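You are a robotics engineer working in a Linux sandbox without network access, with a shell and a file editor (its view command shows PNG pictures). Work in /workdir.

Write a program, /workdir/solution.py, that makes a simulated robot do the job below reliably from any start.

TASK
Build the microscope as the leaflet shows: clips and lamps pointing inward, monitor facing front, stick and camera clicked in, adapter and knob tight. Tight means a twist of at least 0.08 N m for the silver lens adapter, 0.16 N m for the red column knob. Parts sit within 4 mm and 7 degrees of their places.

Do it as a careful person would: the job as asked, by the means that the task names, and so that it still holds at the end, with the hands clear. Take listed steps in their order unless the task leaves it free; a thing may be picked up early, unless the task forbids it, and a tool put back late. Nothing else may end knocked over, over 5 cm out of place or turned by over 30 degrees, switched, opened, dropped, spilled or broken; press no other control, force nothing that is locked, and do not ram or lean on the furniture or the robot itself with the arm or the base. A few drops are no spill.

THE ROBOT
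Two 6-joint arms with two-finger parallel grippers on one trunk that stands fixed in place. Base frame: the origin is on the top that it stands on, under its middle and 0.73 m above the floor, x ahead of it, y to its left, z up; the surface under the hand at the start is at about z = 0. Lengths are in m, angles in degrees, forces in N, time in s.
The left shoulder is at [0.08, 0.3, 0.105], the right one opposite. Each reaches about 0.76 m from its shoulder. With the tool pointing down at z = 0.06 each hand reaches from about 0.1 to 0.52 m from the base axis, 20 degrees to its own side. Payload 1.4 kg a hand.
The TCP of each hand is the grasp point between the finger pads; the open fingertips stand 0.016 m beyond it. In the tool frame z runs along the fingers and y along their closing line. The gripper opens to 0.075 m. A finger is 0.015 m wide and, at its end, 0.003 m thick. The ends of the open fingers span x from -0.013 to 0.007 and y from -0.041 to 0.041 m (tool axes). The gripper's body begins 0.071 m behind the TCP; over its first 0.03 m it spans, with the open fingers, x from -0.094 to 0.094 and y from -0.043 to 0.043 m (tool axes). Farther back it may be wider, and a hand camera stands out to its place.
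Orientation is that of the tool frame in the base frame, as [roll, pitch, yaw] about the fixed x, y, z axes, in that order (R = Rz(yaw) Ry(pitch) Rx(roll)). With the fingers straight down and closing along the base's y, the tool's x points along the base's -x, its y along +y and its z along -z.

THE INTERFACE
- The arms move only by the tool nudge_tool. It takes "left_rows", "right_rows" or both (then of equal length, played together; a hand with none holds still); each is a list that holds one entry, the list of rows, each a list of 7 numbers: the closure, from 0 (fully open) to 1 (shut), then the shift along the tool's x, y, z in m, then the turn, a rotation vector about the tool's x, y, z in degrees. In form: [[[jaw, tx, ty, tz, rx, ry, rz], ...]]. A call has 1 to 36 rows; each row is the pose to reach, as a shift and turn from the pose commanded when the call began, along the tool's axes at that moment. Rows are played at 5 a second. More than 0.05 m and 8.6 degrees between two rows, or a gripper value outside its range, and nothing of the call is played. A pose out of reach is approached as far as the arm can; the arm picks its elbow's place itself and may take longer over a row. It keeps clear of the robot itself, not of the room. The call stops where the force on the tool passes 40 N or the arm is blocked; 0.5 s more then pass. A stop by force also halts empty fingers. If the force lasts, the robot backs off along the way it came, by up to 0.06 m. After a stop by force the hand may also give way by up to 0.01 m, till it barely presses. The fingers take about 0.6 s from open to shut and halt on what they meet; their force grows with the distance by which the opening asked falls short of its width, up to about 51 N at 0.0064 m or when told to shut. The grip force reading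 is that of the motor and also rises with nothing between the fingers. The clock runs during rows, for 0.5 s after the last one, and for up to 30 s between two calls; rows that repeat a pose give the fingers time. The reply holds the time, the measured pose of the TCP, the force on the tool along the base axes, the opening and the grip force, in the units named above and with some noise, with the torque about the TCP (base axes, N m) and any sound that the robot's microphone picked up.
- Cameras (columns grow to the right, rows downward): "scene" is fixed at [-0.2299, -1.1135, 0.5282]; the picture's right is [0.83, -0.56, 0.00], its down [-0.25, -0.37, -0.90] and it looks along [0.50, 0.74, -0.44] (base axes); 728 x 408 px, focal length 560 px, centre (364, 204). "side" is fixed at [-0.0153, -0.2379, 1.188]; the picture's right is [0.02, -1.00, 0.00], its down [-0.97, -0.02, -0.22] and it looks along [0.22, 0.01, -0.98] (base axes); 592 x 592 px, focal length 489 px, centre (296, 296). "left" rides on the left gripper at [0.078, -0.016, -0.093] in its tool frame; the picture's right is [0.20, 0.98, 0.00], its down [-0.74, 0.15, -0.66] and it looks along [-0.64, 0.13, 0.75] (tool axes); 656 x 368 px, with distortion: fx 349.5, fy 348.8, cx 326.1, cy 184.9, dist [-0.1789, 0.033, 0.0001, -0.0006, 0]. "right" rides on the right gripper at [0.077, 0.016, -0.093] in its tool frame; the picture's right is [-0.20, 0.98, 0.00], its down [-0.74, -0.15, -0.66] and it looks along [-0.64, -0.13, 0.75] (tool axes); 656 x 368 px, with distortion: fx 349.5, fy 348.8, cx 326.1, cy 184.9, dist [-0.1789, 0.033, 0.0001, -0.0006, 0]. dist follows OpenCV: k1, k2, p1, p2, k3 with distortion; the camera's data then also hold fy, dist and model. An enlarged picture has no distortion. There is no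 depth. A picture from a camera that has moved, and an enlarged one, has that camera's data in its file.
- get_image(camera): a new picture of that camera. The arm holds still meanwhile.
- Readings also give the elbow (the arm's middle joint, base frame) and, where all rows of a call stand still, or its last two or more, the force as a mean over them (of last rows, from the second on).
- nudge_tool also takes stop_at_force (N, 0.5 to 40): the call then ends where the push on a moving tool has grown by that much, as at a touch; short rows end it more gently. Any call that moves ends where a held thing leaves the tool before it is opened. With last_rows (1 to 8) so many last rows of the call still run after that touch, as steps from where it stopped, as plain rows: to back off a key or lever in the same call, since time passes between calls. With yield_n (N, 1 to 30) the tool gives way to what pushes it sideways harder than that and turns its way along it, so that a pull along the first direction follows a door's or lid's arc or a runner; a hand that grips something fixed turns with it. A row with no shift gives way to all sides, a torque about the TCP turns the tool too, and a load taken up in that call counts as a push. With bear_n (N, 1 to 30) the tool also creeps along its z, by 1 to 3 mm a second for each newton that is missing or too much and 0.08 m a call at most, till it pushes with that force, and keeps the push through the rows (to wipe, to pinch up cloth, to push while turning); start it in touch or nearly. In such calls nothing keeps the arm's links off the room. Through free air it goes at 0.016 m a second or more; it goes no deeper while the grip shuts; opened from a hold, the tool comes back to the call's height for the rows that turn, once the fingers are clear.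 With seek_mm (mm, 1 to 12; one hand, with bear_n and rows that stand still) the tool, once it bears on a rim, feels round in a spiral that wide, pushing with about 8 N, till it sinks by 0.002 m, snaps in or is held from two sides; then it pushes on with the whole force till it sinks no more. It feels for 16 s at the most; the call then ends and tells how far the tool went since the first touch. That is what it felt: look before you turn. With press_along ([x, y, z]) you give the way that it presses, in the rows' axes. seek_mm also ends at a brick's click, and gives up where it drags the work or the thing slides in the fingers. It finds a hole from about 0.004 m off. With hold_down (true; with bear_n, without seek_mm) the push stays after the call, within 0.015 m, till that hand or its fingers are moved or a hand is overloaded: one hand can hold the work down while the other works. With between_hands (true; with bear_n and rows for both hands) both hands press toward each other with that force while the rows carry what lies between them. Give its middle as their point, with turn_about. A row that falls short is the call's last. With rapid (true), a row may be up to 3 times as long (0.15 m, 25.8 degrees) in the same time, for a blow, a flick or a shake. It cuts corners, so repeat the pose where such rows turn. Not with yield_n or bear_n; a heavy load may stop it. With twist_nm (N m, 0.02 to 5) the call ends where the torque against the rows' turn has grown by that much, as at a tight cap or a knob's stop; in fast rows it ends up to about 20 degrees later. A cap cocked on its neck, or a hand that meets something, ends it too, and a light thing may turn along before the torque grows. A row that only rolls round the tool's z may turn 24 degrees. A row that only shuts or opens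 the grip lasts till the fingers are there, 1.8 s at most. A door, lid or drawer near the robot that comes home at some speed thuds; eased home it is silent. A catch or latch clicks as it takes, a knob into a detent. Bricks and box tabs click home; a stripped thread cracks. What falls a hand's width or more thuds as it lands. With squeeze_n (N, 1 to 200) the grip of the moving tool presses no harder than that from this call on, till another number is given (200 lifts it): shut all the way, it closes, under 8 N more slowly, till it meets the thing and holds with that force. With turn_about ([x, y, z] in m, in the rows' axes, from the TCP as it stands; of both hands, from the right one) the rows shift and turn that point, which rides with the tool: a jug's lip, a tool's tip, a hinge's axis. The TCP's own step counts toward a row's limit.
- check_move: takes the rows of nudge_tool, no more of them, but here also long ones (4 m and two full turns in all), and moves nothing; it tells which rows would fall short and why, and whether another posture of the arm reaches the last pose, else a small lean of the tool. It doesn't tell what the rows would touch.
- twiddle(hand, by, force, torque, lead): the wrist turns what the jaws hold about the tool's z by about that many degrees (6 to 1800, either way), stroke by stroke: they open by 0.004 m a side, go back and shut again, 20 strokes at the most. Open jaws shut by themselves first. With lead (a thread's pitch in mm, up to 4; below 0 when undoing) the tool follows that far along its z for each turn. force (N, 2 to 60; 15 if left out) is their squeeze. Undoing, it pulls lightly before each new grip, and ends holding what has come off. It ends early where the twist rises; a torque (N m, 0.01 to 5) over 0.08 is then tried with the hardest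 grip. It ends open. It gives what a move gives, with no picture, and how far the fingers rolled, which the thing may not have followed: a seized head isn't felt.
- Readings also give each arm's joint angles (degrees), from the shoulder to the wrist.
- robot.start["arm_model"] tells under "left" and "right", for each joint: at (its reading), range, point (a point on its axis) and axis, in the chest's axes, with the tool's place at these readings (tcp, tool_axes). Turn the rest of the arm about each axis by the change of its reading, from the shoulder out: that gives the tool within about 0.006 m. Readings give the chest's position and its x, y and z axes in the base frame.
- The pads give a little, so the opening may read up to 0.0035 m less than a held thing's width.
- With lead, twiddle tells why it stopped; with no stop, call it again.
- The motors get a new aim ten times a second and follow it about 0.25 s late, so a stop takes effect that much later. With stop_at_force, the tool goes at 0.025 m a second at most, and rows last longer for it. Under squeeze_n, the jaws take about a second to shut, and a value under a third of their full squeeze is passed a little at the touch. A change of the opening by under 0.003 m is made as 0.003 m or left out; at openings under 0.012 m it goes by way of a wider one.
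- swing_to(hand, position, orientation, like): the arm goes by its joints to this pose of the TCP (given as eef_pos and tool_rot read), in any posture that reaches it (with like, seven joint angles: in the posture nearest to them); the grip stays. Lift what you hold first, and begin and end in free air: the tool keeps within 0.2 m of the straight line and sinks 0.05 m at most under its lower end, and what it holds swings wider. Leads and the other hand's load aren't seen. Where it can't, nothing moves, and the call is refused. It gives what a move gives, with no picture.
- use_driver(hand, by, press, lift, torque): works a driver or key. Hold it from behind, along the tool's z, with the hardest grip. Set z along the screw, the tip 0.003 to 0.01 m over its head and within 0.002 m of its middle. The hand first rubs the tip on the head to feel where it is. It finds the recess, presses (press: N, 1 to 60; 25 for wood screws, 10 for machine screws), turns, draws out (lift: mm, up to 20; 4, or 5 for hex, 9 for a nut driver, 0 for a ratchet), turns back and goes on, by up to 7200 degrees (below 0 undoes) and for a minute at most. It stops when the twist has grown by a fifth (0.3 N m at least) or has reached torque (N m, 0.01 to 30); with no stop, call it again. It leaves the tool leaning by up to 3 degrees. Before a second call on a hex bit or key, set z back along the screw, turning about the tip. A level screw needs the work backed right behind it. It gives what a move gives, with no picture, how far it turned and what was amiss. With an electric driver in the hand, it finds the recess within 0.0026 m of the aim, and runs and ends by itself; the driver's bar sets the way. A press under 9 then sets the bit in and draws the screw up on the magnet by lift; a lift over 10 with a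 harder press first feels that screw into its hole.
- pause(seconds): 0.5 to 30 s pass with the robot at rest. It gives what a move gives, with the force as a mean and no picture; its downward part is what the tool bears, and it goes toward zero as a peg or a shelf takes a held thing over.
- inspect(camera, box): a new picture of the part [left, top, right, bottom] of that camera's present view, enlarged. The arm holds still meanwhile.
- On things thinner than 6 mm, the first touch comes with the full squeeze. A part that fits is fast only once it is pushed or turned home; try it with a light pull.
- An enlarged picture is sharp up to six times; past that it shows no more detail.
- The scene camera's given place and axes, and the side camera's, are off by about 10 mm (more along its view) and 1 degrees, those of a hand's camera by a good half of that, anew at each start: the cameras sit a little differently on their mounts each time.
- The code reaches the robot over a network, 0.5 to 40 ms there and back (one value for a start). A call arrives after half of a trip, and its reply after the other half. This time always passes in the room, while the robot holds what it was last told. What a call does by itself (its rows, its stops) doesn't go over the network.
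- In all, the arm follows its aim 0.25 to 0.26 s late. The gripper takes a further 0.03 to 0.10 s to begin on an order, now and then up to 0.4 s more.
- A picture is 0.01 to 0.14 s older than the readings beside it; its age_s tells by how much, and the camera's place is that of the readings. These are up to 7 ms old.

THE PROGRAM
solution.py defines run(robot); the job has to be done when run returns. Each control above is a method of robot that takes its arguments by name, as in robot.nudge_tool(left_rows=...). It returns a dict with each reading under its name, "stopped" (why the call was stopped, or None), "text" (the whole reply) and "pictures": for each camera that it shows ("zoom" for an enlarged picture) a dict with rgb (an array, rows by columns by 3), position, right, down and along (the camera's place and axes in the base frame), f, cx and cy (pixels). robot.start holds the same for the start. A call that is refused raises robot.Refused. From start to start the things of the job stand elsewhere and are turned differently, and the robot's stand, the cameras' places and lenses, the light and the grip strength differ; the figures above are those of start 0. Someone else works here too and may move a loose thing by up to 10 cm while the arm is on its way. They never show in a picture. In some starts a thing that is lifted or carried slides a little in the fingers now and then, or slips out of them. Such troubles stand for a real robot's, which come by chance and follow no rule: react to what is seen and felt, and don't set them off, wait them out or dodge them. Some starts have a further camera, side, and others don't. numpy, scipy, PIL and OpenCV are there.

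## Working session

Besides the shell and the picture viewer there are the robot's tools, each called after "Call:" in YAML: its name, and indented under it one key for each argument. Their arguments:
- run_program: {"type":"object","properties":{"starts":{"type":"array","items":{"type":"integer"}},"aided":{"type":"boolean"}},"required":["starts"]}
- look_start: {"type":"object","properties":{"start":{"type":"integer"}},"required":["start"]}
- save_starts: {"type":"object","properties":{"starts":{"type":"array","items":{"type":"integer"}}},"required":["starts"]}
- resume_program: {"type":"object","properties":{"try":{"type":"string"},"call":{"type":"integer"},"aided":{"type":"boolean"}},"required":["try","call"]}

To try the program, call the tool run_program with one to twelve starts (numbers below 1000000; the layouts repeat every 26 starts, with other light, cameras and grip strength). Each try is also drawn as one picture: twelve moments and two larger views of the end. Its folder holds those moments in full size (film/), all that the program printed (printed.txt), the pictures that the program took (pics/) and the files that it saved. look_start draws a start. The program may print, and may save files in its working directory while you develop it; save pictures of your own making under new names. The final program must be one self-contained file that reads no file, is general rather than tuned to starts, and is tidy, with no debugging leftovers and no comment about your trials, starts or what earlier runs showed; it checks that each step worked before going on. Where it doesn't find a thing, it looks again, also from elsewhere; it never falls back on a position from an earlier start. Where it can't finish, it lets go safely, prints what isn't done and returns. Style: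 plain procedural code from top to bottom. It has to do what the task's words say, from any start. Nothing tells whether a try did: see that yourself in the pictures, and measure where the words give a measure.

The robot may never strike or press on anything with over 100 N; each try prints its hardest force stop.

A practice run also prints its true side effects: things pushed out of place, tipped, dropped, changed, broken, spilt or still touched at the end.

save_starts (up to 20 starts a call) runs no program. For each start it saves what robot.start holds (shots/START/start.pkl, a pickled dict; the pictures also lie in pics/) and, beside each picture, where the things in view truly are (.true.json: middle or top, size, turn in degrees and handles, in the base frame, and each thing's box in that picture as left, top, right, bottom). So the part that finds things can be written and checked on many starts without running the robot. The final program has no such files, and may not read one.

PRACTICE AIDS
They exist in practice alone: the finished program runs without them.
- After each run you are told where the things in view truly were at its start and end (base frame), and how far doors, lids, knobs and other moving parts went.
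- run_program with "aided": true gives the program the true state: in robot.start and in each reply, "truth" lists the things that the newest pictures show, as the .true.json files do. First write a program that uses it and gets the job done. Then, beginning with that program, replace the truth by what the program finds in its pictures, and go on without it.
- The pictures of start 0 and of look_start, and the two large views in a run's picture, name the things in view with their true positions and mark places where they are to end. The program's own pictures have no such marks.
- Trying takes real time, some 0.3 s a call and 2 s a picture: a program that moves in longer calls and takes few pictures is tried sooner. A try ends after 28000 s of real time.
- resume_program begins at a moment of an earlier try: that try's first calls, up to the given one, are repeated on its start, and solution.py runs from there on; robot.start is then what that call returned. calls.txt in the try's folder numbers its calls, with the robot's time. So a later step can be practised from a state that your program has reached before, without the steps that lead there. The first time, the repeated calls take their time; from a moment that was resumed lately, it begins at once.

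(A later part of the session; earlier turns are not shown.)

```bash
cd /workdir; cat src/90_hands.py
```

```text
# ---------------------------------------------------------------------------------------------------
# Taking parts, passing them on and letting them go
# ---------------------------------------------------------------------------------------------------

SEEN = 0.27                                                       # share of its edges by which a thing counts as seen


def doubt(arm, guess, shift, turn):
    """Covariance of a pose from its own deviations along the base's axes and from those of the camera."""
    return spread(shift, turn, level_frame(guess)) + spread(1.5, 0.35, inv(guess) @ camera_pose(arm, arm.joints))


def sight(arm, name, guesses, *covers):
    """The pose of a thing in a new picture, or None.

    Further guesses and wider covariances have to fit its edges clearly better, and its colours about as well."""
    guesses, colours = np.reshape(guesses, (-1, 4, 4)), []
    corners = apply(guesses, shape_of(name).corners).reshape(-1, 3)
    pic, best, best_score = photograph(arm, np.vstack([corners + 8 * MM, corners - 8 * MM])), None, SEEN / 1.2
    for cover in covers:
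        poses, scores, _ = map(np.array, zip(*[measure(pic, name, guess, cover) for guess in guesses]))
        colours.append(colour_match(pic, shape_of(name), inv(pic.pose) @ poses))
        scores[colours[-1] < colours[0][0] - 0.1] = 0
        i = np.argmax(scores - 0.06 * np.sign(np.arange(len(scores))))
        guesses = guesses[i:i + 1]
        if scores[i] > 1.2 * best_score:
            best, best_score = poses[i], scores[i]
        if best_score > 0.75:
            break
    return best


def tongue_turn(arm, name, guess):
    """By how many degrees a clip is turned from a pose, going by a new picture; None if that does not tell."""
    pic = photograph(arm, apply(guess @ YAWS, [(0.032, 0, 0), (0.01, 0, 0.016)]).reshape(-1, 3))
    seen = find_tongue(pic, name, measure(pic, name, guess, doubt(arm, guess, 0.7, 0.3))[0])
    return None if seen is None else yaw_of(inv(guess) @ seen)


def held_pose(arm):
    return tool(arm) @ arm.load.pose


def holds(arm, width):
    """Whether the shut fingers are as far apart as a part of this width would keep them."""
    return width - 4.5 < arm.opening < width + 2


def lookout(arm, name, place, near):
    """Joints behind or over these, from which a part is seen and they are reached straight, with the most room round them."""
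    best, most, shares = near, -np.inf, np.linspace(MM, 0, 6)
    for back, up in ((65, 0), (35, 0), (35, 30), (0, 0), (15, 45), (0, 30), (0, 60)):
        way = joints_for(arm, raised(backed(tool_pose(arm, near), shares * back), shares * up))
        if joint_room(arm, way).min() > 0 and share_seen(arm, way[0], name, place) >= 0.6 * share_seen(arm, near, name, place):
            room = np.minimum(room_at(arm, way), 0.015)
            if room.min() > min(4 * MM, room[-1] - MM) and room[0] > most + 2 * MM:
                best, most = way[0], room[0]
    return best


def come_in(arm, name, place, grip, opening, skew=(0, 0)):
    """Brings the open hand round a part, looking at it on the way."""
    in_air, standing = arm_holding(arm.job, name), holder_round(arm.job, name)
    shift, turn = (3, 3, 1), (0.3, 0.3, 0.7 if standing else 3)
    if has_fallen(arm.job, name) and name not in arm.job.done.values():
        shift, turn = (3, 3, 2.5), 1 if in_air else 2.5

    def aim(back):
        return backed(above_floor(skewed(place @ grip, *skew), 0 if in_air else floor_under(name, place), opening), back)

    set_jaw(arm, opening)
    travel(arm, lookout(arm, name, place, nearest_joints(arm, aim(0.035), joints_for(arm, aim(0)))))
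    for back in (0.035, 0):
        place = sight(arm, name, place, doubt(arm, place, shift, turn))
        if place is None:
            raise Trouble(f"the {name} is not where it was")
        glide(arm, aim(back), within=5 if back else 1.2)


def close_on(arm, name, grip, width):
    set_jaw(arm, 0)
    if not holds(arm, width):
        raise Trouble(f"the {name} is not between the fingers")
    spin = tongue_turn(arm, name, tool(arm) @ inv(grip)) if kind_of(name) == "clip" else None
    grip = at(yaw=-spin) @ grip if spin else grip
    arm.load = Record(name=name, grip=grip, first_grip=grip, width=width, pose=inv(grip))
    see_load(arm, carried=False)


def along_fingers(load):
    """A held part's pose, keeping only the change that sliding along the fingers' faces explains."""
    return from_vector(to_vector(load.pose @ load.first_grip) * (1, 0, 1, 0, 1, 0)) @ inv(load.first_grip)


def see_load(arm, carried=True):
    """Finds how the part sits in the fingers. One that has been carried may have slid or turned there."""
    load = arm.load
    if not holds(arm, load.width):
        raise Trouble(f"the {load.name} slipped out")
    guess, down = along_fingers(load), tool(arm)[2, :3] * (-1, 0, -1)
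    covers = [spread((slide, 0.4, slide), (0.4, turn, 0.4), inv(guess) @ pose(PAD)) for slide, turn in ((2.5, 3), (5, 12))]
    guesses = [guess, inv(load.first_grip), pose(9 * MM * down) @ guess, pose(18 * MM * down) @ guess]
    seen = sight(arm, load.name, tool(arm) @ guesses[:4 if carried else 1], *covers[:1 + carried])
    if seen is not None:
        load.pose = inv(tool(arm)) @ seen
    slid = to_vector(pose(-PAD) @ load.pose @ load.first_grip @ pose(PAD))
    has_slid = np.linalg.norm(slid[:3]) > 4 * MM or np.linalg.norm(slid[3:]) > 6 * DEG
    load.grip = inv(along_fingers(load)) if has_slid or arm.job.failures else load.first_grip
    arm.job.places[load.name] = held_pose(arm)


def let_go(arm):
    """Opens the fingers as wide as there is room for, and draws them back."""
    width, start, arm.load = arm.load.width, tool(arm), None
    way = joints_for(arm, start @ BACK)
    room = [clearance(arm, way, width + extra, obstacles(arm), enough=3.5 * MM).min() for extra in OPENINGS]
    set_jaw(arm, width + OPENINGS[np.argmax(np.array(room) > max(room) - 0.5 * MM)])
    glide(arm, backed(start, 0.035))


def turned_about(T, point, yaws):
    """A pose turned about the vertical through a point, by each of some angles in degrees."""
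    return pose(point, np.multiply.outer(yaws, DEG * UP)) @ pose(-point) @ T


def draw_out(arm, holder):
    """Works the held part out of a holder. If the holder comes along, both are put back."""
    job, name, start, count = arm.job, arm.load.name, tool(arm), np.arange(1, 13)
    seat, rest = job.contents[holder].pop(name), job.places[holder]
    way = raised(turned_about(start, held_pose(arm)[:3, 3], 3 * np.sin(count * np.pi / 2)), 1.5 * MM * count)
    play_freely(arm, [joints for joints in joints_for(arm, way) if joint_room(arm, joints) > 0] or [arm.joints])
    glide(arm, raised(start, 0.03), step=0.005)
    pic = photograph(arm, apply(rest, 1.1 * SHAPES[holder].corners))
    _, resting, _ = measure(pic, holder, rest, doubt(arm, rest, (3, 3, 0.5), (0.3, 0.3, 3)))
    _, hanging, _ = measure(pic, holder, held_pose(arm) @ inv(seat), spread(2.5, (7, 3, 3), seat))
    if hanging < 1.5 * max(resting, SEEN):
        return
    glide(arm, start, step=0.005)
    if (tool(arm) - start)[2, 3] > 4 * MM:
        return glide(arm, raised(start, 0.03), step=0.005)
    press(arm, 0)
    let_go(arm)
    job.contents[holder][name] = seat
    job.missing.append(name)
    raise Trouble(f"the {holder} comes along with the {name}")


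def height_over(arm, goal):
    return (inv(goal) @ held_pose(arm))[2, 3]


def move_to_height(arm, goal, height):
    """Moves the part straight up or down to a height over its seat, unless it meets something."""
    play(arm, straight_line(arm, raised(tool(arm), height - height_over(arm, goal)), 0.004), stop_at_force=12)


def lift_clear(arm):
    """Raises the held part off the next step's seat, if it is there."""
    for step in steps_left(arm.job)[:1]:
        seat = arm.job.places[step.parent] @ step.seat
        if np.linalg.norm((held_pose(arm) - seat)[:2, 3]) < 0.02 and height_over(arm, seat) < step.depth + 0.015:
            move_to_height(arm, seat, step.depth + 0.02)


def take(plan):
    """Picks a part up. Until it is in the hand it counts as missing."""
    arm, name, job = plan.arm, plan.name, plan.arm.job
    make_room(arm)
    job.missing.append(name)
    come_in(arm, name, plan.place, plan.grip, plan.width + WIDER + abs(plan.skew[0]), plan.skew)
    close_on(arm, name, plan.grip, plan.width)
    job.missing.remove(name)
    if holder_round(job, name):
        draw_out(arm, holder_round(job, name))
    else:
        glide(arm, raised(tool(arm), 0.03), step=0.005)
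        lift_clear(arm)
    see_load(arm)


def hovering(arm, place):
    """The joints that hold the part as high over a place as there is room for, up to 3 cm."""
    joints = joints_for(arm, raised(place, MM * np.arange(0, 31, 5)) @ inv(arm.load.pose))
    good = joint_room(arm, joints) > 0
    good[good] = room_at(arm, joints[good]) > 0
    return joints[np.flatnonzero(good).max(initial=0)]


def hand_over(giver, move):
    name = giver.load.name
    make_room(giver)
    travel(giver, joints_for(giver, move.place @ inv(giver.load.pose)))
    see_load(giver)
    come_in(move.taker, name, held_pose(giver), move.grip, move.width + WIDER)
    close_on(move.taker, name, move.grip, move.width)
    let_go(giver)
    see_load(move.taker)
    park(giver)


def press(arm, force):
    """Pushes the held part straight down with a force; with none, the arm relaxes where it is."""
    lean = lean_for(arm, arm.joints, held_pose(arm)[:3, 3], -force * UP)
    play(arm, [arm.joints] * 4, np.linspace(arm.aim - arm.read, lean, 5)[1:])


def put_down(arm, rest):
    """Stands the held part on the table."""
    travel(arm, hovering(arm, raised(rest, 5 * MM)))
    see_load(arm)
    glide(arm, raised(rest, 4 * MM) @ inv(arm.load.pose), within=4)
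    for force in (3, 3, 0):
        press(arm, force)
    arm.job.places[arm.load.name] = upright(held_pose(arm))
    let_go(arm)


# ---------------------------------------------------------------------------------------------------
# Putting parts in
# ---------------------------------------------------------------------------------------------------

def see_parent(arm, parent):
    guess = arm.job.places[parent]
    shift, turn = {"base": (0.5, 0.1), "holder": ((3, 3, 0.5), (0.3, 0.3, 2))}.get(parent, (0.5, (0.7, 0.7, 1.3)))
    return sight(arm, parent, guess, doubt(arm, guess, shift, turn))


def see_on_parent(arm, name, parent, *deviations):
    """The pose of a part in the frame of the thing that takes it, as seen from where the arm is, or None."""
    under, places = see_parent(arm, parent), arm.job.places
    if under is None:
        return None
    guess = under @ inv(places[parent]) @ places[name]
    seen = sight(arm, name, guess, *[spread(shift, turn, level_frame(guess)) for shift, turn in deviations])
    return None if seen is None else inv(under) @ seen


def goal_seen_by_other(arm, parent, seat):
    """The seat's pose as the other hand's camera finds it beside the held part, or None."""
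    helper, name = other_arm(arm), arm.load.name
    arm.job.places[name] = held_pose(arm)
    joints, share = clear_view(helper, (name, parent))
    if share < 0.1:
        return None
    travel(helper, joints)
    seen = see_on_parent(helper, name, parent, (2, 1), (4, 5))
    park(helper)
    return None if seen is None else held_pose(arm) @ inv(seen) @ seat


def line_up(arm, step, seat, helped):
    """Holds the part just over its seat, correcting by sight. Gives the seat's pose."""
    for _ in range(4):
        see_load(arm)
        parent = see_parent(arm, step.parent)
        goal = (arm.job.places[step.parent] if parent is None else parent) @ seat
        over = raised(goal, step.depth + 3 * MM)
        if np.linalg.norm(to_vector(inv(over) @ held_pose(arm)) * [1, 1, 0.5, 0.06, 0.06, 0.06]) < 2.5 * MM:
            break
        glide(arm, over @ inv(arm.load.pose), within=1.2)
    better = goal_seen_by_other(arm, step.parent, seat) if helped or (parent is None and step.parent != "base") else None
    if better is None:
        return goal
    glide(arm, raised(better, step.depth + 3 * MM) @ inv(arm.load.pose), within=1.2)
    return better


def wipe(arm, goal, reach, push):
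    """Wipes the part to and fro over its seat under a light push, each time in another direction, so that it drops in."""
    count = np.arange(1, 19)
    angles = arm.job.rng.uniform(0, np.pi) + count * np.pi / len(count)
    ways = np.sin(count * np.pi / 3)[:, None] * np.c_[np.cos(angles), np.sin(angles), 0 * angles]
    places = raised(goal, height_over(arm, goal)) @ pose(reach * ways, np.outer(np.sin(1.3 * count), DEG * UP))
    path = joints_for(arm, places @ inv(arm.load.pose))
    if np.isfinite(path).all():
        play(arm, path, lean_for(arm, path, places[0, :3, 3], 1.2 * ways - push * UP))


def engage(arm, step, goal, leeway):
    """Feels for the seat with the part's end. Tells whether it has dropped in."""
    play(arm, straight_line(arm, raised(goal, step.depth - 2 * MM) @ inv(arm.load.pose), 0.002))
    middle = goal
    for reach in (2, 2.7, 3.4):
        wipe(arm, middle, reach * MM, 2.5)
        middle = pose((goal - held_pose(arm))[:3, 3] * (0.5, 0.5, 0)) @ middle
        press(arm, 6)
        if height_over(arm, goal) < step.depth - step.free + leeway:
            return True
        press(arm, 1)
    return False


def slide_home(arm, step, goal):
    """Lowers the part until it rests on its seat, working it free where it sticks. Tells whether it got there."""
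    for attempt in range(4):
        move_to_height(arm, goal, -1.5 * MM)
        press(arm, 4)
        if height_over(arm, goal) < min(0.3 * step.depth, (2 + attempt) * MM):
            return True
        wipe(arm, goal, 1.5 * MM, 4)
    return False


def click_in(arm, snaps):
    """Pushes harder and harder until one more snap is heard, unless the part skids away. Tells whether it snapped in."""
    start = tool(arm)
    for force in range(10, 35, 4):
        if arm.job.snaps > snaps or np.linalg.norm((tool(arm) - start)[:2, 3]) > (2 + 0.3 * force) * MM:
            break
        press(arm, force)
    return arm.job.snaps > snaps


def stroke_range(arm, joints_at):
    """The widest stretch of turns, round the present one, that the arm has room for."""
    yaws = np.arange(-75, 76, 5)
    joints = joints_at(yaws)
    good = joint_room(arm, joints) > 3 * DEG
    good[good] = clearance(arm, joints[good], arm.load.width + LOOSER, obstacles(arm)) > 3 * MM
    blocked = np.r_[-80, yaws[~good], 80]
    return blocked[blocked > 0].min() - 5, blocked[blocked < 0].max() + 5


def twist_of(reply, arm, axis):
    """The clockwise twist that the hand puts on a part."""
    lever = (tool(arm) - axis)[:3, 3]
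    return (reply[arm.hand + "_wrist_torque"] + np.cross(lever, reply[arm.hand + "_contact_force"])) @ axis[:3, 2]


def screw(arm, step, goal):
    """Runs a part down its thread stroke by stroke. Tells whether the twist has grown by as much as is wanted."""
    (whole, wanted), load = step.thread, arm.load
    start, yaw, turned, running, ending = (inv(goal) @ held_pose(arm))[:3, 3], 0, 0, [], []

    def joints_at(yaws):
        place = start * (1, 1, max(0, 1 - turned / whole))
        return joints_for(arm, goal @ pose(place, np.outer(yaws, DEG * UP)) @ inv(load.pose))

    def grip_anew():
        """Takes the part at the start of a stroke, high enough for the fingers to stay off what is under it."""
        for higher in (2, 4, 6):
            press(arm, 0)
            set_jaw(arm, load.width + LOOSER)
            load.pose = inv(raised(load.grip, higher * MM))
            play(arm, joints_at(np.linspace(yaw if higher == 2 else first, first, 15)))
            set_jaw(arm, 0)
            if holds(arm, load.width - 1):
                return
        raise Trouble(f"the {load.name} is not between the fingers")

    first, last = stroke_range(arm, joints_at)
    while turned < whole + 900 and first - last >= 15:
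        if yaw <= last:
            grip_anew()
            yaw = first
        late = turned > whole - 300 or (turned > whole / 2 and running[-1] > np.median(running) + wanted)
        by = min(yaw - last, 8 if late else 40)
        path = joints_at(np.linspace(yaw, yaw - by, 2 + by // 5)[1:])
        reply = play(arm, path, lean_for(arm, path, goal[:3, 3], -UP * (step.push if late else 3)))
        yaw, turned = yaw - by, turned + by
        if turned < 200 and np.linalg.norm((goal - held_pose(arm))[:2, 3]) > 7.5 * MM:
            break
        (ending if late else running).append(twist_of(reply, arm, goal))
        if len(ending) >= 3 and np.mean(ending[-3:]) > np.median(running) + wanted:
            return True
    return False


def go_to_view(arm, names, least=0.1):
    """Takes the camera to where it sees at least a share of these things' edges. Tells whether it could."""
    try:
        make_room(arm)
        joints, share = clear_view(arm, names)
        if share > least:
            travel(arm, joints)
        return share > least
    except Trouble as trouble:
        print(f"Looking at the {names[0]}: {trouble}.")
        return False


def gap_to_seat(arm, name, step, seat):
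    """How far a part is from its seat (1 at 3 mm or 5 degrees), seen from here or from a clearer view; None if not seen."""
    job, gaps = arm.job, []
    for looker in (None, arm, other_arm(arm), arm):
        if looker and not go_to_view(looker, (name, step.parent)):
            continue
        seen = see_on_parent(looker or arm, name, step.parent, (1, 1), ((2, 2, 6), (2, 2, 6)))
        if seen is not None:
            off = to_vector(inv(seat) @ seen) * [1, 1, 1, 1, 1, PARTS[step.kind].turn and step.kind != "clip"]
            gaps.append(max(np.linalg.norm(off[:3]) / (3 * MM), np.linalg.norm(off[3:]) / (5 * DEG)))
            if gaps[-1] < 1 or len(gaps) == 2:
                break
    return min(gaps, default=None)


def insert(arm, step, seat):
    """Puts the held part into a seat, lets go of it and checks that it sits well."""
    job, load = arm.job, arm.load
    make_room(arm)
    travel(arm, hovering(arm, raised(job.places[step.parent] @ seat, step.depth + 5 * MM)))
    snaps, rest = sum(done.clicks for done in job.done), pose(seat[:3, 3], yaw_of(seat) * DEG * UP) @ step.sag
    for attempt in range(6):
        goal = line_up(arm, step, seat, attempt > 1)
        home = engage(arm, step, goal, 0.3 * MM * attempt) and (
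            screw(arm, step, goal) if step.thread else click_in(arm, snaps) if step.clicks else slide_home(arm, step, goal))
        press(arm, 0)
        if home:
            job.places[load.name] = job.places[step.parent] @ rest
            let_go(arm)
            gap = gap_to_seat(arm, load.name, step, rest)
            if gap is None:
                job.missing.append(load.name)
                raise Trouble(f"the {load.name} is not seen in its seat")
            if gap < 1 and (job.snaps > snaps or not step.clicks):
                return
            make_room(arm)
            come_in(arm, load.name, job.places[load.name], load.grip, load.width + LOOSER)
            close_on(arm, load.name, load.grip, load.width)
        move_to_height(arm, goal, step.depth + 5 * MM)
    raise Trouble(f"the {load.name} does not go in")


def clip_turn(job, name, goal):
    """How far a clip is turned on its pin, in degrees."""
    for arm in sorted(job.arms.values(), key=lambda arm: np.linalg.norm((tool(arm) - goal)[:3, 3])) * 2:
        turn = tongue_turn(arm, name, goal) if go_to_view(arm, (name,), 0.3) else None
        if turn is not None:
            return turn
    raise Trouble("its tongue is not seen")


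def turn_clip(job, name, goal):
    """Takes a clip by the top of its hub, in the grip that has the most room, and turns it to a goal."""
    place, width = job.places[name], PARTS["clip"].pinches[0][1]
    around, tilt, lean = DEG * job.rng.uniform((0, -100, -12), (360, 100, 12), (16000, 3)).T
    grips = (pose(12 * MM * UP, np.outer(around, UP)) @ pose(turn=np.outer(lean, (1, 0, 0)))
             @ pose(turn=np.outer(tilt, (0, 1, 0))) @ FINGERS_DOWN @ pose(-PAD))
    opening, others = width + OPENINGS[-1], {other: T for other, T in job.places.items() if other != name}
    grips = above_floor(grips, 0, opening)
    costs = {arm: strain(arm, np.array([place, goal])[:, None] @ grips, opening, others, 0).max(0) + np.abs(lean)
             for arm in job.arms.values()}
    arm = min(costs, key=lambda arm: costs[arm].min())
    if np.isinf(costs[arm].min()):
        raise Trouble("there is no room to take it")
    make_room(arm)
    grip = grips[costs[arm].argmin()]
    come_in(arm, name, place, grip, opening)
    close_on(arm, name, grip, width)
    try:
        turn = yaw_of(inv(place) @ goal) + np.clip(yaw_of(inv(held_pose(arm)) @ place), -10, 10)
        glide(arm, turned_about(tool(arm), held_pose(arm)[:3, 3], turn), step=0.004)
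        press(arm, 0)
    finally:
        job.places[name] = goal
        let_go(arm)
```

Call:
run_program:
  starts: [151,114,122,104,157,161,167,176,159,165]
  aided: true

```text
start 151: the program ran to its end; ended at 1904 s after 1102 calls; force stops 0; side effects: none; picture: runs/042_start151/film.png
truly, at the start (base frame, m): blue stage plate middle [0.164, 0.024, 0.005], turned -89.0 degrees; stage clip middle [0.269, 0.124, 0.007], turned -108.0 degrees; spot lamp middle [0.39, 0.235, 0.051], turned -15.0 degrees; stage clip middle [0.276, 0.236, 0.007], turned -69.0 degrees; spot lamp middle [0.375, 0.177, 0.051], turned -15.0 degrees; long column sleeve middle [0.451, 0.062, 0.039], turned -125.0 degrees; short column sleeve middle [0.45, 0.16, 0.023], turned -96.0 degrees; focus arm middle [0.253, -0.237, 0.014], turned -81.0 degrees; zoom lens middle [0.165, -0.325, 0.046], turned -126.0 degrees; grey monitor bracket middle [0.508, -0.238, 0.011], turned -65.0 degrees; small monitor middle [0.409, -0.451, 0.045], turned -87.0 degrees; red memory stick middle [0.35, 0.124, 0.031], turned -105.0 degrees; silver lens adapter middle [0.244, -0.37, 0.012], turned -128.0 degrees; blue camera middle [0.378, -0.315, 0.021], turned -115.0 degrees; red column knob middle [0.309, -0.447, 0.009], turned -112.0 degrees; black divider middle [0.397, 0.402, 0.036], turned 0.0 degrees
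truly, at the end (base frame, m): blue stage plate middle [0.292, -0.071, 0.025], turned -90.0 degrees; stage clip middle [0.292, -0.037, 0.037], turned -91.0 degrees; spot lamp middle [0.292, -0.139, 0.053], turned 90.0 degrees; stage clip middle [0.292, -0.104, 0.037], turned 94.0 degrees; spot lamp middle [0.292, -0.001, 0.053], turned -90.0 degrees; long column sleeve middle [0.385, -0.07, 0.059], turned 180.0 degrees; short column sleeve middle [0.385, -0.07, 0.149], turned -90.0 degrees; focus arm middle [0.336, -0.07, 0.111], turned -90.0 degrees; zoom lens middle [0.292, -0.07, 0.112], turned -165.0 degrees; grey monitor bracket middle [0.385, -0.135, 0.182], turned -90.0 degrees; small monitor middle [0.384, -0.165, 0.217], turned -90.0 degrees; red memory stick middle [0.369, -0.008, 0.033], turned -91.0 degrees; silver lens adapter middle [0.29, -0.07, 0.164], turned -168.0 degrees; blue camera middle [0.29, -0.07, 0.189], turned -87.0 degrees; red column knob middle [0.385, -0.071, 0.197], turned -166.0 degrees; red scrap tray middle [0.2, -0.73, 0.012], turned -90.0 degrees
base [315.08 -70.05   0.     0.     0.    -0.17]
   [634] BASE [ 2.5 -0.4 -0.3  0.2 -0.1 -0.3] 0.67
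   [976] BASE [-0.1  0.2  0.7  0.2  0.  -0.1] 0.76
[1098] turned second clip
[1101] >> The microscope is built.
real s 2736 in calls 2358 cpu 188 MB 431

start 114: the program ran to its end; ended at 1995 s after 1119 calls; force stops 0; side effects: none; picture: runs/042_start114/film.png
truly, at the start (base frame, m): blue stage plate middle [0.125, 0.009, 0.005], turned -87.0 degrees; stage clip middle [0.121, 0.233, 0.007], turned -91.0 degrees; spot lamp middle [0.388, 0.253, 0.051], turned 1.0 degrees; stage clip middle [0.251, 0.167, 0.007], turned -58.0 degrees; spot lamp middle [0.389, 0.193, 0.051], turned 1.0 degrees; long column sleeve middle [0.478, 0.016, 0.039], turned -98.0 degrees; short column sleeve middle [0.443, 0.203, 0.023], turned -100.0 degrees; focus arm middle [0.333, -0.236, 0.014], turned -81.0 degrees; zoom lens middle [0.234, -0.32, 0.046], turned -104.0 degrees; grey monitor bracket middle [0.532, -0.266, 0.011], turned -125.0 degrees; small monitor middle [0.547, -0.421, 0.045], turned -75.0 degrees; red memory stick middle [0.379, 0.135, 0.031], turned -89.0 degrees; silver lens adapter middle [0.228, -0.439, 0.012], turned -77.0 degrees; blue camera middle [0.359, -0.314, 0.021], turned -89.0 degrees; red column knob middle [0.411, -0.34, 0.009], turned -90.0 degrees; black divider middle [0.397, 0.402, 0.036], turned 0.0 degrees
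truly, at the end (base frame, m): blue stage plate middle [0.292, -0.07, 0.025], turned -90.0 degrees; stage clip middle [0.293, -0.103, 0.037], turned 89.0 degrees; spot lamp middle [0.293, -0.139, 0.053], turned 90.0 degrees; stage clip middle [0.291, -0.037, 0.037], turned -95.0 degrees; spot lamp middle [0.292, -0.001, 0.053], turned -90.0 degrees; long column sleeve middle [0.386, -0.07, 0.059], turned -90.0 degrees; short column sleeve middle [0.385, -0.07, 0.149], turned -90.0 degrees; focus arm middle [0.336, -0.07, 0.111], turned -90.0 degrees; zoom lens middle [0.292, -0.07, 0.112], turned -90.0 degrees; grey monitor bracket middle [0.385, -0.135, 0.182], turned -90.0 degrees; small monitor middle [0.385, -0.164, 0.217], turned -90.0 degrees; red memory stick middle [0.369, -0.008, 0.033], turned -91.0 degrees; silver lens adapter middle [0.29, -0.07, 0.164], turned -17.0 degrees; blue camera middle [0.29, -0.07, 0.189], turned 29.0 degrees; red column knob middle [0.385, -0.07, 0.198], turned 17.0 degrees; red scrap tray middle [0.2, -0.73, 0.012], turned -90.0 degrees
base [315.07 -69.56   0.     0.     0.    -0.06]
[240] turned second clip
[257] turned first clip
   [632] BASE [ 2.4 -0.1 -0.2  0.1 -0.3  0.1] 0.62
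[702] >> Fitting the bracket: the bracket is not where it was.
   [710] BASE [ 0.2 -0.4  0.  -0.1 -0.3 -0. ] 0.68
[716] found again bracket [ 636. -179.   -0.    0.   -0. -121.] err=[ 2.2  0.7 -0.1] tilt=[-0.1  0.1] yaw=-0.0
   [1029] BASE [-0.3  0.6  0.2  0.1  0.  -0. ] 0.77
[1114] turned first clip
[1117] >> The microscope is built.
real s 2775 in calls 2310 cpu 262 MB 459

start 122: the program did not end by itself; ended at 597 s after 309 calls; force stops 0; side effects: ms lamp0 is still touched; picture: runs/042_start122/film.png
truly, at the start (base frame, m): blue stage plate middle [0.257, 0.123, 0.005], turned -80.0 degrees; stage clip middle [0.177, 0.234, 0.007], turned -125.0 degrees; spot lamp middle [0.377, 0.249, 0.051], turned 1.0 degrees; stage clip middle [0.242, 0.256, 0.007], turned -76.0 degrees; spot lamp middle [0.379, 0.189, 0.051], turned 1.0 degrees; long column sleeve middle [0.451, 0.12, 0.039], turned -106.0 degrees; short column sleeve middle [0.435, 0.193, 0.023], turned -105.0 degrees; focus arm middle [0.194, -0.218, 0.014], turned -97.0 degrees; zoom lens middle [0.165, -0.323, 0.046], turned -90.0 degrees; grey monitor bracket middle [0.506, -0.208, 0.011], turned -96.0 degrees; small monitor middle [0.524, -0.378, 0.045], turned -82.0 degrees; red memory stick middle [0.369, 0.131, 0.031], turned -89.0 degrees; silver lens adapter middle [0.254, -0.315, 0.012], turned -88.0 degrees; blue camera middle [0.349, -0.325, 0.021], turned -79.0 degrees; red column knob middle [0.305, -0.453, 0.009], turned -93.0 degrees; black divider middle [0.397, 0.402, 0.036], turned 0.0 degrees
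truly, at the end (base frame, m): blue stage plate middle [0.29, -0.07, 0.025], turned -91.0 degrees; stage clip middle [0.289, -0.037, 0.037], turned -92.0 degrees; spot lamp middle [0.363, 0.258, 0.065], turned 91.0 degrees; stage clip middle [0.29, -0.103, 0.037], turned 87.0 degrees; spot lamp middle [0.289, 0.0, 0.053], turned -92.0 degrees; long column sleeve middle [0.451, 0.12, 0.039], turned -106.0 degrees; short column sleeve middle [0.435, 0.193, 0.023], turned -105.0 degrees; focus arm middle [0.194, -0.218, 0.014], turned -97.0 degrees; zoom lens middle [0.165, -0.323, 0.046], turned -90.0 degrees; grey monitor bracket middle [0.506, -0.208, 0.011], turned -96.0 degrees; small monitor middle [0.524, -0.378, 0.045], turned -82.0 degrees; red memory stick middle [0.367, -0.008, 0.033], turned -91.0 degrees; silver lens adapter middle [0.254, -0.315, 0.012], turned -88.0 degrees; blue camera middle [0.349, -0.325, 0.021], turned -79.0 degrees; red column knob middle [0.305, -0.453, 0.009], turned -93.0 degrees; wooden lamp holder middle [0.366, 0.19, 0.009], turned -89.0 degrees
base [315.23 -70.58   0.     0.     0.    -0.06]
[117] >> Fitting the plate: the plate is not where it was.
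   [125] BASE [0.1 0.6 0.3 0.1 0.  0. ] 0.62
[132] found again plate [180. 151.   2.   0.  -0. -77.] err=[ 0.4 -0.4  1.7] tilt=[-0.2  0.1] yaw=0.3

start 104: the program ran to its end; ended at 1811 s after 1055 calls; force stops 0; side effects: none; picture: runs/042_start104/film.png
truly, at the start (base frame, m): blue stage plate middle [0.241, -0.112, 0.005], turned -90.0 degrees; stage clip middle [0.267, -0.005, 0.007], turned -101.0 degrees; spot lamp middle [0.328, -0.021, 0.051], turned -1.0 degrees; stage clip middle [0.163, -0.121, 0.007], turned -60.0 degrees; spot lamp middle [0.327, -0.081, 0.051], turned -1.0 degrees; long column sleeve middle [0.4, -0.169, 0.039], turned -115.0 degrees; short column sleeve middle [0.404, -0.058, 0.023], turned -120.0 degrees; focus arm middle [0.263, -0.52, 0.014], turned -96.0 degrees; zoom lens middle [0.191, -0.606, 0.046], turned -68.0 degrees; grey monitor bracket middle [0.483, -0.525, 0.011], turned -105.0 degrees; small monitor middle [0.437, -0.751, 0.045], turned -110.0 degrees; red memory stick middle [0.315, -0.139, 0.031], turned -91.0 degrees; silver lens adapter middle [0.248, -0.691, 0.012], turned -97.0 degrees; blue camera middle [0.295, -0.603, 0.021], turned -63.0 degrees; red column knob middle [0.381, -0.621, 0.009], turned -113.0 degrees; white dock middle [0.36, 0.295, 0.026], turned -90.0 degrees
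truly, at the end (base frame, m): blue stage plate middle [0.241, -0.32, 0.025], turned 90.0 degrees; stage clip middle [0.241, -0.353, 0.037], turned 94.0 degrees; spot lamp middle [0.241, -0.389, 0.053], turned 89.0 degrees; stage clip middle [0.241, -0.287, 0.037], turned -93.0 degrees; spot lamp middle [0.241, -0.251, 0.053], turned -90.0 degrees; long column sleeve middle [0.335, -0.321, 0.059], turned -90.0 degrees; short column sleeve middle [0.334, -0.321, 0.149], turned 180.0 degrees; focus arm middle [0.285, -0.321, 0.111], turned -90.0 degrees; zoom lens middle [0.241, -0.32, 0.112], turned 29.0 degrees; grey monitor bracket middle [0.332, -0.385, 0.182], turned -92.0 degrees; small monitor middle [0.331, -0.415, 0.217], turned -92.0 degrees; red memory stick middle [0.318, -0.259, 0.033], turned 89.0 degrees; silver lens adapter middle [0.24, -0.321, 0.164], turned -13.0 degrees; blue camera middle [0.239, -0.321, 0.189], turned -65.0 degrees; red column knob middle [0.334, -0.321, 0.198], turned -167.0 degrees; white dock middle [0.36, 0.445, 0.026], turned -90.0 degrees
base [ 265.17 -319.66    0.      0.      0.      0.03]
[218] turned second clip
   [600] BASE [ 0.8 -0.4 -0.1  0.1  0.  -0.4] 0.75
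   [997] BASE [ 0.9 -1.1 -0.3 -0.1  0.1 -0.5] 0.79
[1054] >> The microscope is built.
real s 2621 in calls 2232 cpu 193 MB 443

start 157: the program ran to its end; ended at 1527 s after 898 calls; force stops 0; side effects: none; picture: runs/042_start157/film.png
truly, at the start (base frame, m): blue stage plate middle [0.196, 0.399, 0.005], turned -76.0 degrees; stage clip middle [0.095, 0.445, 0.007], turned -80.0 degrees; spot lamp middle [0.301, 0.516, 0.051], turned 11.0 degrees; stage clip middle [0.144, 0.508, 0.007], turned -120.0 degrees; spot lamp middle [0.316, 0.458, 0.051], turned 14.0 degrees; long column sleeve middle [0.414, 0.306, 0.039], turned -112.0 degrees; short column sleeve middle [0.405, 0.449, 0.023], turned -61.0 degrees; focus arm middle [0.199, -0.021, 0.014], turned -91.0 degrees; zoom lens middle [0.189, -0.095, 0.046], turned -69.0 degrees; grey monitor bracket middle [0.375, -0.023, 0.011], turned -77.0 degrees; small monitor middle [0.498, -0.21, 0.045], turned -100.0 degrees; red memory stick middle [0.319, 0.4, 0.031], turned -76.0 degrees; silver lens adapter middle [0.292, -0.229, 0.012], turned -86.0 degrees; blue camera middle [0.282, -0.113, 0.021], turned -89.0 degrees; red column knob middle [0.206, -0.177, 0.009], turned -111.0 degrees; black divider middle [0.219, 0.652, 0.036], turned 0.0 degrees
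truly, at the end (base frame, m): blue stage plate middle [0.24, 0.18, 0.025], turned -90.0 degrees; stage clip middle [0.24, 0.214, 0.037], turned -90.0 degrees; spot lamp middle [0.241, 0.111, 0.053], turned 89.0 degrees; stage clip middle [0.24, 0.147, 0.037], turned 89.0 degrees; spot lamp middle [0.24, 0.249, 0.053], turned -89.0 degrees; long column sleeve middle [0.334, 0.181, 0.059], turned -90.0 degrees; short column sleeve middle [0.333, 0.18, 0.149], turned 0.0 degrees; focus arm middle [0.284, 0.18, 0.111], turned -90.0 degrees; zoom lens middle [0.24, 0.18, 0.112], turned -147.0 degrees; grey monitor bracket middle [0.332, 0.116, 0.182], turned -91.0 degrees; small monitor middle [0.33, 0.086, 0.217], turned -91.0 degrees; red memory stick middle [0.317, 0.242, 0.033], turned 89.0 degrees; silver lens adapter middle [0.239, 0.18, 0.164], turned -84.0 degrees; blue camera middle [0.238, 0.18, 0.189], turned -70.0 degrees; red column knob middle [0.333, 0.18, 0.198], turned 18.0 degrees; black divider middle [0.219, 0.652, 0.036], turned 0.0 degrees
base [264.75 180.05   0.     0.     0.    -0.2 ]
   [529] BASE [-0.1 -0.2  0.2 -0.2  0.  -0.2] 0.61
   [846] BASE [ 0.5  0.3  0.2  0.  -0.   0.2] 0.78
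[897] >> The microscope is built.
real s 2233 in calls 1893 cpu 157 MB 425

start 161: the program ran to its end; ended at 2013 s after 1035 calls; force stops 0; side effects: none; picture: runs/042_start161/film.png
truly, at the start (base frame, m): blue stage plate middle [0.239, -0.052, 0.005], turned -115.0 degrees; stage clip middle [0.315, -0.026, 0.007], turned -84.0 degrees; spot lamp middle [0.385, -0.008, 0.051], turned -1.0 degrees; stage clip middle [0.218, 0.074, 0.007], turned -63.0 degrees; spot lamp middle [0.384, -0.068, 0.051], turned -1.0 degrees; long column sleeve middle [0.431, -0.137, 0.039], turned -96.0 degrees; short column sleeve middle [0.438, 0.037, 0.023], turned -105.0 degrees; focus arm middle [0.243, -0.434, 0.014], turned -98.0 degrees; zoom lens middle [0.191, -0.536, 0.046], turned -70.0 degrees; grey monitor bracket middle [0.548, -0.409, 0.011], turned -92.0 degrees; small monitor middle [0.532, -0.579, 0.045], turned -56.0 degrees; red memory stick middle [0.373, -0.126, 0.031], turned -91.0 degrees; silver lens adapter middle [0.268, -0.636, 0.012], turned -79.0 degrees; blue camera middle [0.274, -0.517, 0.021], turned -85.0 degrees; red column knob middle [0.35, -0.529, 0.009], turned -106.0 degrees; white dock middle [0.41, 0.345, 0.026], turned -90.0 degrees
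truly, at the end (base frame, m): blue stage plate middle [0.293, -0.269, 0.025], turned -90.0 degrees; stage clip middle [0.295, -0.236, 0.037], turned -86.0 degrees; spot lamp middle [0.293, -0.339, 0.053], turned 90.0 degrees; stage clip middle [0.291, -0.303, 0.037], turned 98.0 degrees; spot lamp middle [0.294, -0.201, 0.053], turned -89.0 degrees; long column sleeve middle [0.387, -0.27, 0.059], turned -90.0 degrees; short column sleeve middle [0.386, -0.27, 0.149], turned -90.0 degrees; focus arm middle [0.337, -0.27, 0.111], turned -90.0 degrees; zoom lens middle [0.293, -0.27, 0.112], turned 164.0 degrees; grey monitor bracket middle [0.386, -0.335, 0.182], turned -90.0 degrees; small monitor middle [0.385, -0.364, 0.217], turned -90.0 degrees; red memory stick middle [0.37, -0.208, 0.033], turned -90.0 degrees; silver lens adapter middle [0.292, -0.271, 0.164], turned 52.0 degrees; blue camera middle [0.292, -0.271, 0.189], turned 58.0 degrees; red column knob middle [0.386, -0.27, 0.198], turned -76.0 degrees; white dock middle [0.41, 0.495, 0.026], turned -90.0 degrees
base [ 314.64 -270.8     0.      0.      0.      0.02]
   [544] BASE [1.9 0.6 0.2 0.  0.2 0.2] 0.71
   [920] BASE [ 1.6 -0.9  0.1  0.   0.  -0.4] 0.79
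[1010] turned second clip
[1020] >> Straightening the first clip: there is no room to take it.
[1022] >> Straightening the first clip: there is no room to take it.
[1024] >> Straightening the first clip: there is no room to take it.
[1026] >> Straightening the first clip: there is no room to take it.
[1028] >> Straightening the first clip: there is no room to take it.
[1030] >> Straightening the first clip: there is no room to take it.
[1032] >> Straightening the first clip: there is no room to take it.
[1034] >> Straightening the first clip: there is no room to take it.
[1034] >> The microscope is built.
real s 2873 in calls 2403 cpu 368 MB 490

start 167: the program ran to its end; ended at 1710 s after 953 calls; force stops 0; side effects: none; picture: runs/042_start167/film.png
truly, at the start (base frame, m): blue stage plate middle [0.238, -0.124, 0.005], turned -86.0 degrees; stage clip middle [0.119, -0.006, 0.007], turned -117.0 degrees; spot lamp middle [0.35, -0.046, 0.051], turned 16.0 degrees; stage clip middle [0.277, -0.018, 0.007], turned -84.0 degrees; spot lamp middle [0.366, -0.104, 0.051], turned 16.0 degrees; long column sleeve middle [0.454, -0.154, 0.039], turned -92.0 degrees; short column sleeve middle [0.434, -0.015, 0.023], turned -117.0 degrees; focus arm middle [0.241, -0.52, 0.014], turned -90.0 degrees; zoom lens middle [0.286, -0.611, 0.046], turned -75.0 degrees; grey monitor bracket middle [0.514, -0.43, 0.011], turned -96.0 degrees; small monitor middle [0.434, -0.752, 0.045], turned -122.0 degrees; red memory stick middle [0.371, -0.163, 0.031], turned -74.0 degrees; silver lens adapter middle [0.172, -0.648, 0.012], turned -127.0 degrees; blue camera middle [0.369, -0.572, 0.021], turned -114.0 degrees; red column knob middle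 [0.254, -0.717, 0.009], turned -56.0 degrees; white dock middle [0.41, 0.295, 0.026], turned -90.0 degrees
truly, at the end (base frame, m): blue stage plate middle [0.291, -0.32, 0.025], turned 90.0 degrees; stage clip middle [0.291, -0.286, 0.037], turned -90.0 degrees; spot lamp middle [0.292, -0.39, 0.053], turned 90.0 degrees; stage clip middle [0.292, -0.353, 0.037], turned 87.0 degrees; spot lamp middle [0.291, -0.25, 0.053], turned -87.0 degrees; long column sleeve middle [0.384, -0.319, 0.059], turned -180.0 degrees; short column sleeve middle [0.384, -0.319, 0.149], turned -180.0 degrees; focus arm middle [0.335, -0.32, 0.111], turned -90.0 degrees; zoom lens middle [0.291, -0.321, 0.112], turned -75.0 degrees; grey monitor bracket middle [0.384, -0.384, 0.183], turned -91.0 degrees; small monitor middle [0.383, -0.413, 0.217], turned -91.0 degrees; red memory stick middle [0.368, -0.257, 0.033], turned -90.0 degrees; silver lens adapter middle [0.29, -0.321, 0.164], turned 136.0 degrees; blue camera middle [0.289, -0.321, 0.189], turned -31.0 degrees; red column knob middle [0.384, -0.319, 0.197], turned 18.0 degrees; white dock middle [0.41, 0.445, 0.026], turned -90.0 degrees
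base [ 315.55 -320.78    0.      0.      0.      0.21]
   [516] BASE [0.2 0.3 0.2 0.  0.  0.2] 0.8
   [840] BASE [-0.5  0.2  0.2  0.   0.   0.1] 0.77
[928] turned second clip
[949] turned first clip
[952] >> The microscope is built.
real s 2418 in calls 2019 cpu 220 MB 447

start 176: the program ran to its end; ended at 3030 s after 1428 calls; force stops 1, the hardest at 40 N; side effects: none; picture: runs/042_start176/film.png
truly, at the start (base frame, m): blue stage plate middle [0.222, 0.127, 0.005], turned -63.0 degrees; stage clip middle [0.202, 0.25, 0.007], turned -125.0 degrees; spot lamp middle [0.342, 0.242, 0.051], turned 5.0 degrees; stage clip middle [0.396, 0.116, 0.007], turned -90.0 degrees; spot lamp middle [0.347, 0.183, 0.051], turned 5.0 degrees; long column sleeve middle [0.455, 0.085, 0.039], turned -73.0 degrees; short column sleeve middle [0.445, 0.152, 0.023], turned -62.0 degrees; focus arm middle [0.273, -0.249, 0.014], turned -109.0 degrees; zoom lens middle [0.197, -0.34, 0.046], turned -78.0 degrees; grey monitor bracket middle [0.406, -0.3, 0.011], turned -96.0 degrees; small monitor middle [0.574, -0.4, 0.045], turned -80.0 degrees; red memory stick middle [0.341, 0.124, 0.031], turned -85.0 degrees; silver lens adapter middle [0.257, -0.417, 0.012], turned -109.0 degrees; blue camera middle [0.262, -0.336, 0.021], turned -92.0 degrees; red column knob middle [0.377, -0.452, 0.009], turned -64.0 degrees; black divider middle [0.397, 0.402, 0.036], turned 0.0 degrees
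truly, at the end (base frame, m): blue stage plate middle [0.292, -0.07, 0.025], turned -90.0 degrees; stage clip middle [0.292, -0.036, 0.037], turned -90.0 degrees; spot lamp middle [0.291, -0.139, 0.053], turned 89.0 degrees; stage clip middle [0.3, -0.108, 0.037], turned 40.0 degrees; spot lamp middle [0.292, -0.001, 0.053], turned -90.0 degrees; long column sleeve middle [0.385, -0.07, 0.059], turned 0.0 degrees; short column sleeve middle [0.385, -0.07, 0.149], turned 0.0 degrees; focus arm middle [0.335, -0.07, 0.111], turned -90.0 degrees; zoom lens middle [0.291, -0.07, 0.112], turned -113.0 degrees; grey monitor bracket middle [0.383, -0.135, 0.183], turned -91.0 degrees; small monitor middle [0.382, -0.164, 0.217], turned -91.0 degrees; red memory stick middle [0.369, -0.008, 0.033], turned -91.0 degrees; silver lens adapter middle [0.29, -0.07, 0.164], turned 27.0 degrees; blue camera middle [0.289, -0.07, 0.189], turned -97.0 degrees; red scrap tray middle [0.2, -0.73, 0.012], turned -90.0 degrees; black divider middle [0.269, 0.402, 0.036], turned 0.0 degrees
base [314.51 -70.58   0.     0.     0.    -0.1 ]
[200] >> Fitting the clip: the arm was stopped on its way.
   [213] BASE [-0.9  0.2 -0.4 -0.1  0.   0.2] 0.71
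[225] found again second clip [ 396. -102.   18.   -3.   -0. -125.] err=[-0.5 -1.3 -1.7] tilt=[1.8 1.2] yaw=-0.7
[324] turned second clip
[346] turned second clip
[367] turned second clip
[387] turned second clip
[409] >> Straightening the second clip: the second clip is not between the fingers.
[425] >> Straightening the second clip: its tongue is not seen.
[437] >> Straightening the second clip: its tongue is not seen.
[459] turned second clip
   [931] BASE [ 2.4 -0.5  0.3  0.  -0.1 -0.4] 0.68
   [1255] BASE [-1.5  0.2  0.1  0.1  0.1  0.4] 0.69
[1345] turned first clip
[1363] turned first clip
[1377] >> Straightening the second clip: its tongue is not seen.
[1390] >> Straightening the second clip: its tongue is not seen.
[1401] >> Straightening the second clip: there is no room to take it.
[1403] >> Straightening the second clip: there is no room to take it.
[1405] >> Straightening the second clip: there is no room to take it.
[1410] >> Straightening the second clip: there is no room to take it.
[1412] >> Straightening the second clip: there is no room to take it.
[1426] >> Straightening the second clip: its tongue is not seen.
[1426] >> The microscope is built.
real s 3558 in calls 2757 cpu 581 MB 528

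start 159: the program ran to its end; ended at 1558 s after 912 calls; force stops 0; side effects: none; picture: runs/042_start159/film.png
truly, at the start (base frame, m): blue stage plate middle [0.163, -0.124, 0.005], turned -101.0 degrees; stage clip middle [0.233, -0.123, 0.007], turned -100.0 degrees; spot lamp middle [0.303, -0.034, 0.051], turned 15.0 degrees; stage clip middle [0.174, -0.027, 0.007], turned -89.0 degrees; spot lamp middle [0.319, -0.092, 0.051], turned 15.0 degrees; long column sleeve middle [0.408, -0.277, 0.039], turned -99.0 degrees; short column sleeve middle [0.413, -0.061, 0.023], turned -95.0 degrees; focus arm middle [0.26, -0.49, 0.014], turned -89.0 degrees; zoom lens middle [0.144, -0.607, 0.046], turned -117.0 degrees; grey monitor bracket middle [0.472, -0.533, 0.011], turned -112.0 degrees; small monitor middle [0.484, -0.701, 0.045], turned -61.0 degrees; red memory stick middle [0.324, -0.151, 0.031], turned -75.0 degrees; silver lens adapter middle [0.181, -0.714, 0.012], turned -66.0 degrees; blue camera middle [0.283, -0.584, 0.021], turned -79.0 degrees; red column knob middle [0.212, -0.586, 0.009], turned -95.0 degrees; white dock middle [0.36, 0.295, 0.026], turned -90.0 degrees
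truly, at the end (base frame, m): blue stage plate middle [0.241, -0.32, 0.025], turned 90.0 degrees; stage clip middle [0.24, -0.354, 0.037], turned 94.0 degrees; spot lamp middle [0.241, -0.389, 0.053], turned 90.0 degrees; stage clip middle [0.241, -0.287, 0.037], turned -92.0 degrees; spot lamp middle [0.241, -0.251, 0.053], turned -89.0 degrees; long column sleeve middle [0.335, -0.32, 0.059], turned -179.0 degrees; short column sleeve middle [0.335, -0.32, 0.149], turned -180.0 degrees; focus arm middle [0.285, -0.32, 0.111], turned -90.0 degrees; zoom lens middle [0.241, -0.32, 0.112], turned -93.0 degrees; grey monitor bracket middle [0.333, -0.384, 0.183], turned -91.0 degrees; small monitor middle [0.332, -0.413, 0.217], turned -91.0 degrees; red memory stick middle [0.318, -0.258, 0.033], turned 89.0 degrees; silver lens adapter middle [0.24, -0.321, 0.164], turned -60.0 degrees; blue camera middle [0.24, -0.321, 0.189], turned 6.0 degrees; red column knob middle [0.335, -0.32, 0.198], turned -74.0 degrees; white dock middle [0.36, 0.445, 0.026], turned -90.0 degrees
base [ 264.98 -321.74    0.      0.      0.      0.22]
   [533] BASE [ 1.2  0.  -0.  -0.   0.1  0.1] 0.72
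   [870] BASE [ 1.3 -0.4  0.1  0.  -0.   0. ] 0.72
[911] >> The microscope is built.
real s 2299 in calls 2000 cpu 158 MB 456

start 165: the program ran to its end; ended at 1649 s after 969 calls; force stops 0; side effects: none; picture: runs/042_start165/film.png
truly, at the start (base frame, m): blue stage plate middle [0.139, -0.108, 0.005], turned -128.0 degrees; stage clip middle [0.317, 0.02, 0.007], turned -57.0 degrees; spot lamp middle [0.324, -0.054, 0.051], turned -8.0 degrees; stage clip middle [0.184, 0.002, 0.007], turned -75.0 degrees; spot lamp middle [0.315, -0.114, 0.051], turned -8.0 degrees; long column sleeve middle [0.433, -0.131, 0.039], turned -70.0 degrees; short column sleeve middle [0.422, -0.054, 0.023], turned -102.0 degrees; focus arm middle [0.214, -0.497, 0.014], turned -108.0 degrees; zoom lens middle [0.19, -0.585, 0.046], turned -98.0 degrees; grey monitor bracket middle [0.427, -0.446, 0.011], turned -74.0 degrees; small monitor middle [0.471, -0.625, 0.045], turned -61.0 degrees; red memory stick middle [0.296, -0.17, 0.031], turned -98.0 degrees; silver lens adapter middle [0.116, -0.665, 0.012], turned -124.0 degrees; blue camera middle [0.254, -0.582, 0.021], turned -94.0 degrees; red column knob middle [0.291, -0.658, 0.009], turned -114.0 degrees; white dock middle [0.36, 0.295, 0.026], turned -90.0 degrees
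truly, at the end (base frame, m): blue stage plate middle [0.24, -0.32, 0.025], turned 90.0 degrees; stage clip middle [0.239, -0.286, 0.037], turned -94.0 degrees; spot lamp middle [0.24, -0.389, 0.053], turned 90.0 degrees; stage clip middle [0.241, -0.354, 0.037], turned 89.0 degrees; spot lamp middle [0.24, -0.251, 0.053], turned -90.0 degrees; long column sleeve middle [0.334, -0.32, 0.059], turned -90.0 degrees; short column sleeve middle [0.333, -0.32, 0.149], turned -180.0 degrees; focus arm middle [0.284, -0.32, 0.111], turned -90.0 degrees; zoom lens middle [0.241, -0.32, 0.112], turned 135.0 degrees; grey monitor bracket middle [0.332, -0.384, 0.183], turned -91.0 degrees; small monitor middle [0.331, -0.413, 0.217], turned -91.0 degrees; red memory stick middle [0.317, -0.258, 0.033], turned -91.0 degrees; silver lens adapter middle [0.24, -0.32, 0.164], turned 128.0 degrees; blue camera middle [0.239, -0.32, 0.189], turned -123.0 degrees; red column knob middle [0.333, -0.32, 0.198], turned -74.0 degrees; white dock middle [0.36, 0.445, 0.026], turned -90.0 degrees
base [ 265.64 -319.5     0.      0.      0.     -0.1 ]
[370] >> Fitting the lens: the arm was stopped on its way.
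   [381] BASE [-0.9 -0.1  0.   0.   0.  -0.1] 0.62
[387] found again lens [ 189. -580.   -0.   -0.    0.   -0.] err=[-0.4 -0.3 -0.3] tilt=[0.1 0.2] yaw=0.0
   [568] BASE [ 0.5 -0.2 -0.4  0.1  0.1  0.1] 0.69
   [926] BASE [-0.4 -0.8 -0.1  0.   0.   0. ] 0.83
[968] >> The microscope is built.
real s 2445 in calls 2101 cpu 181 MB 444
```

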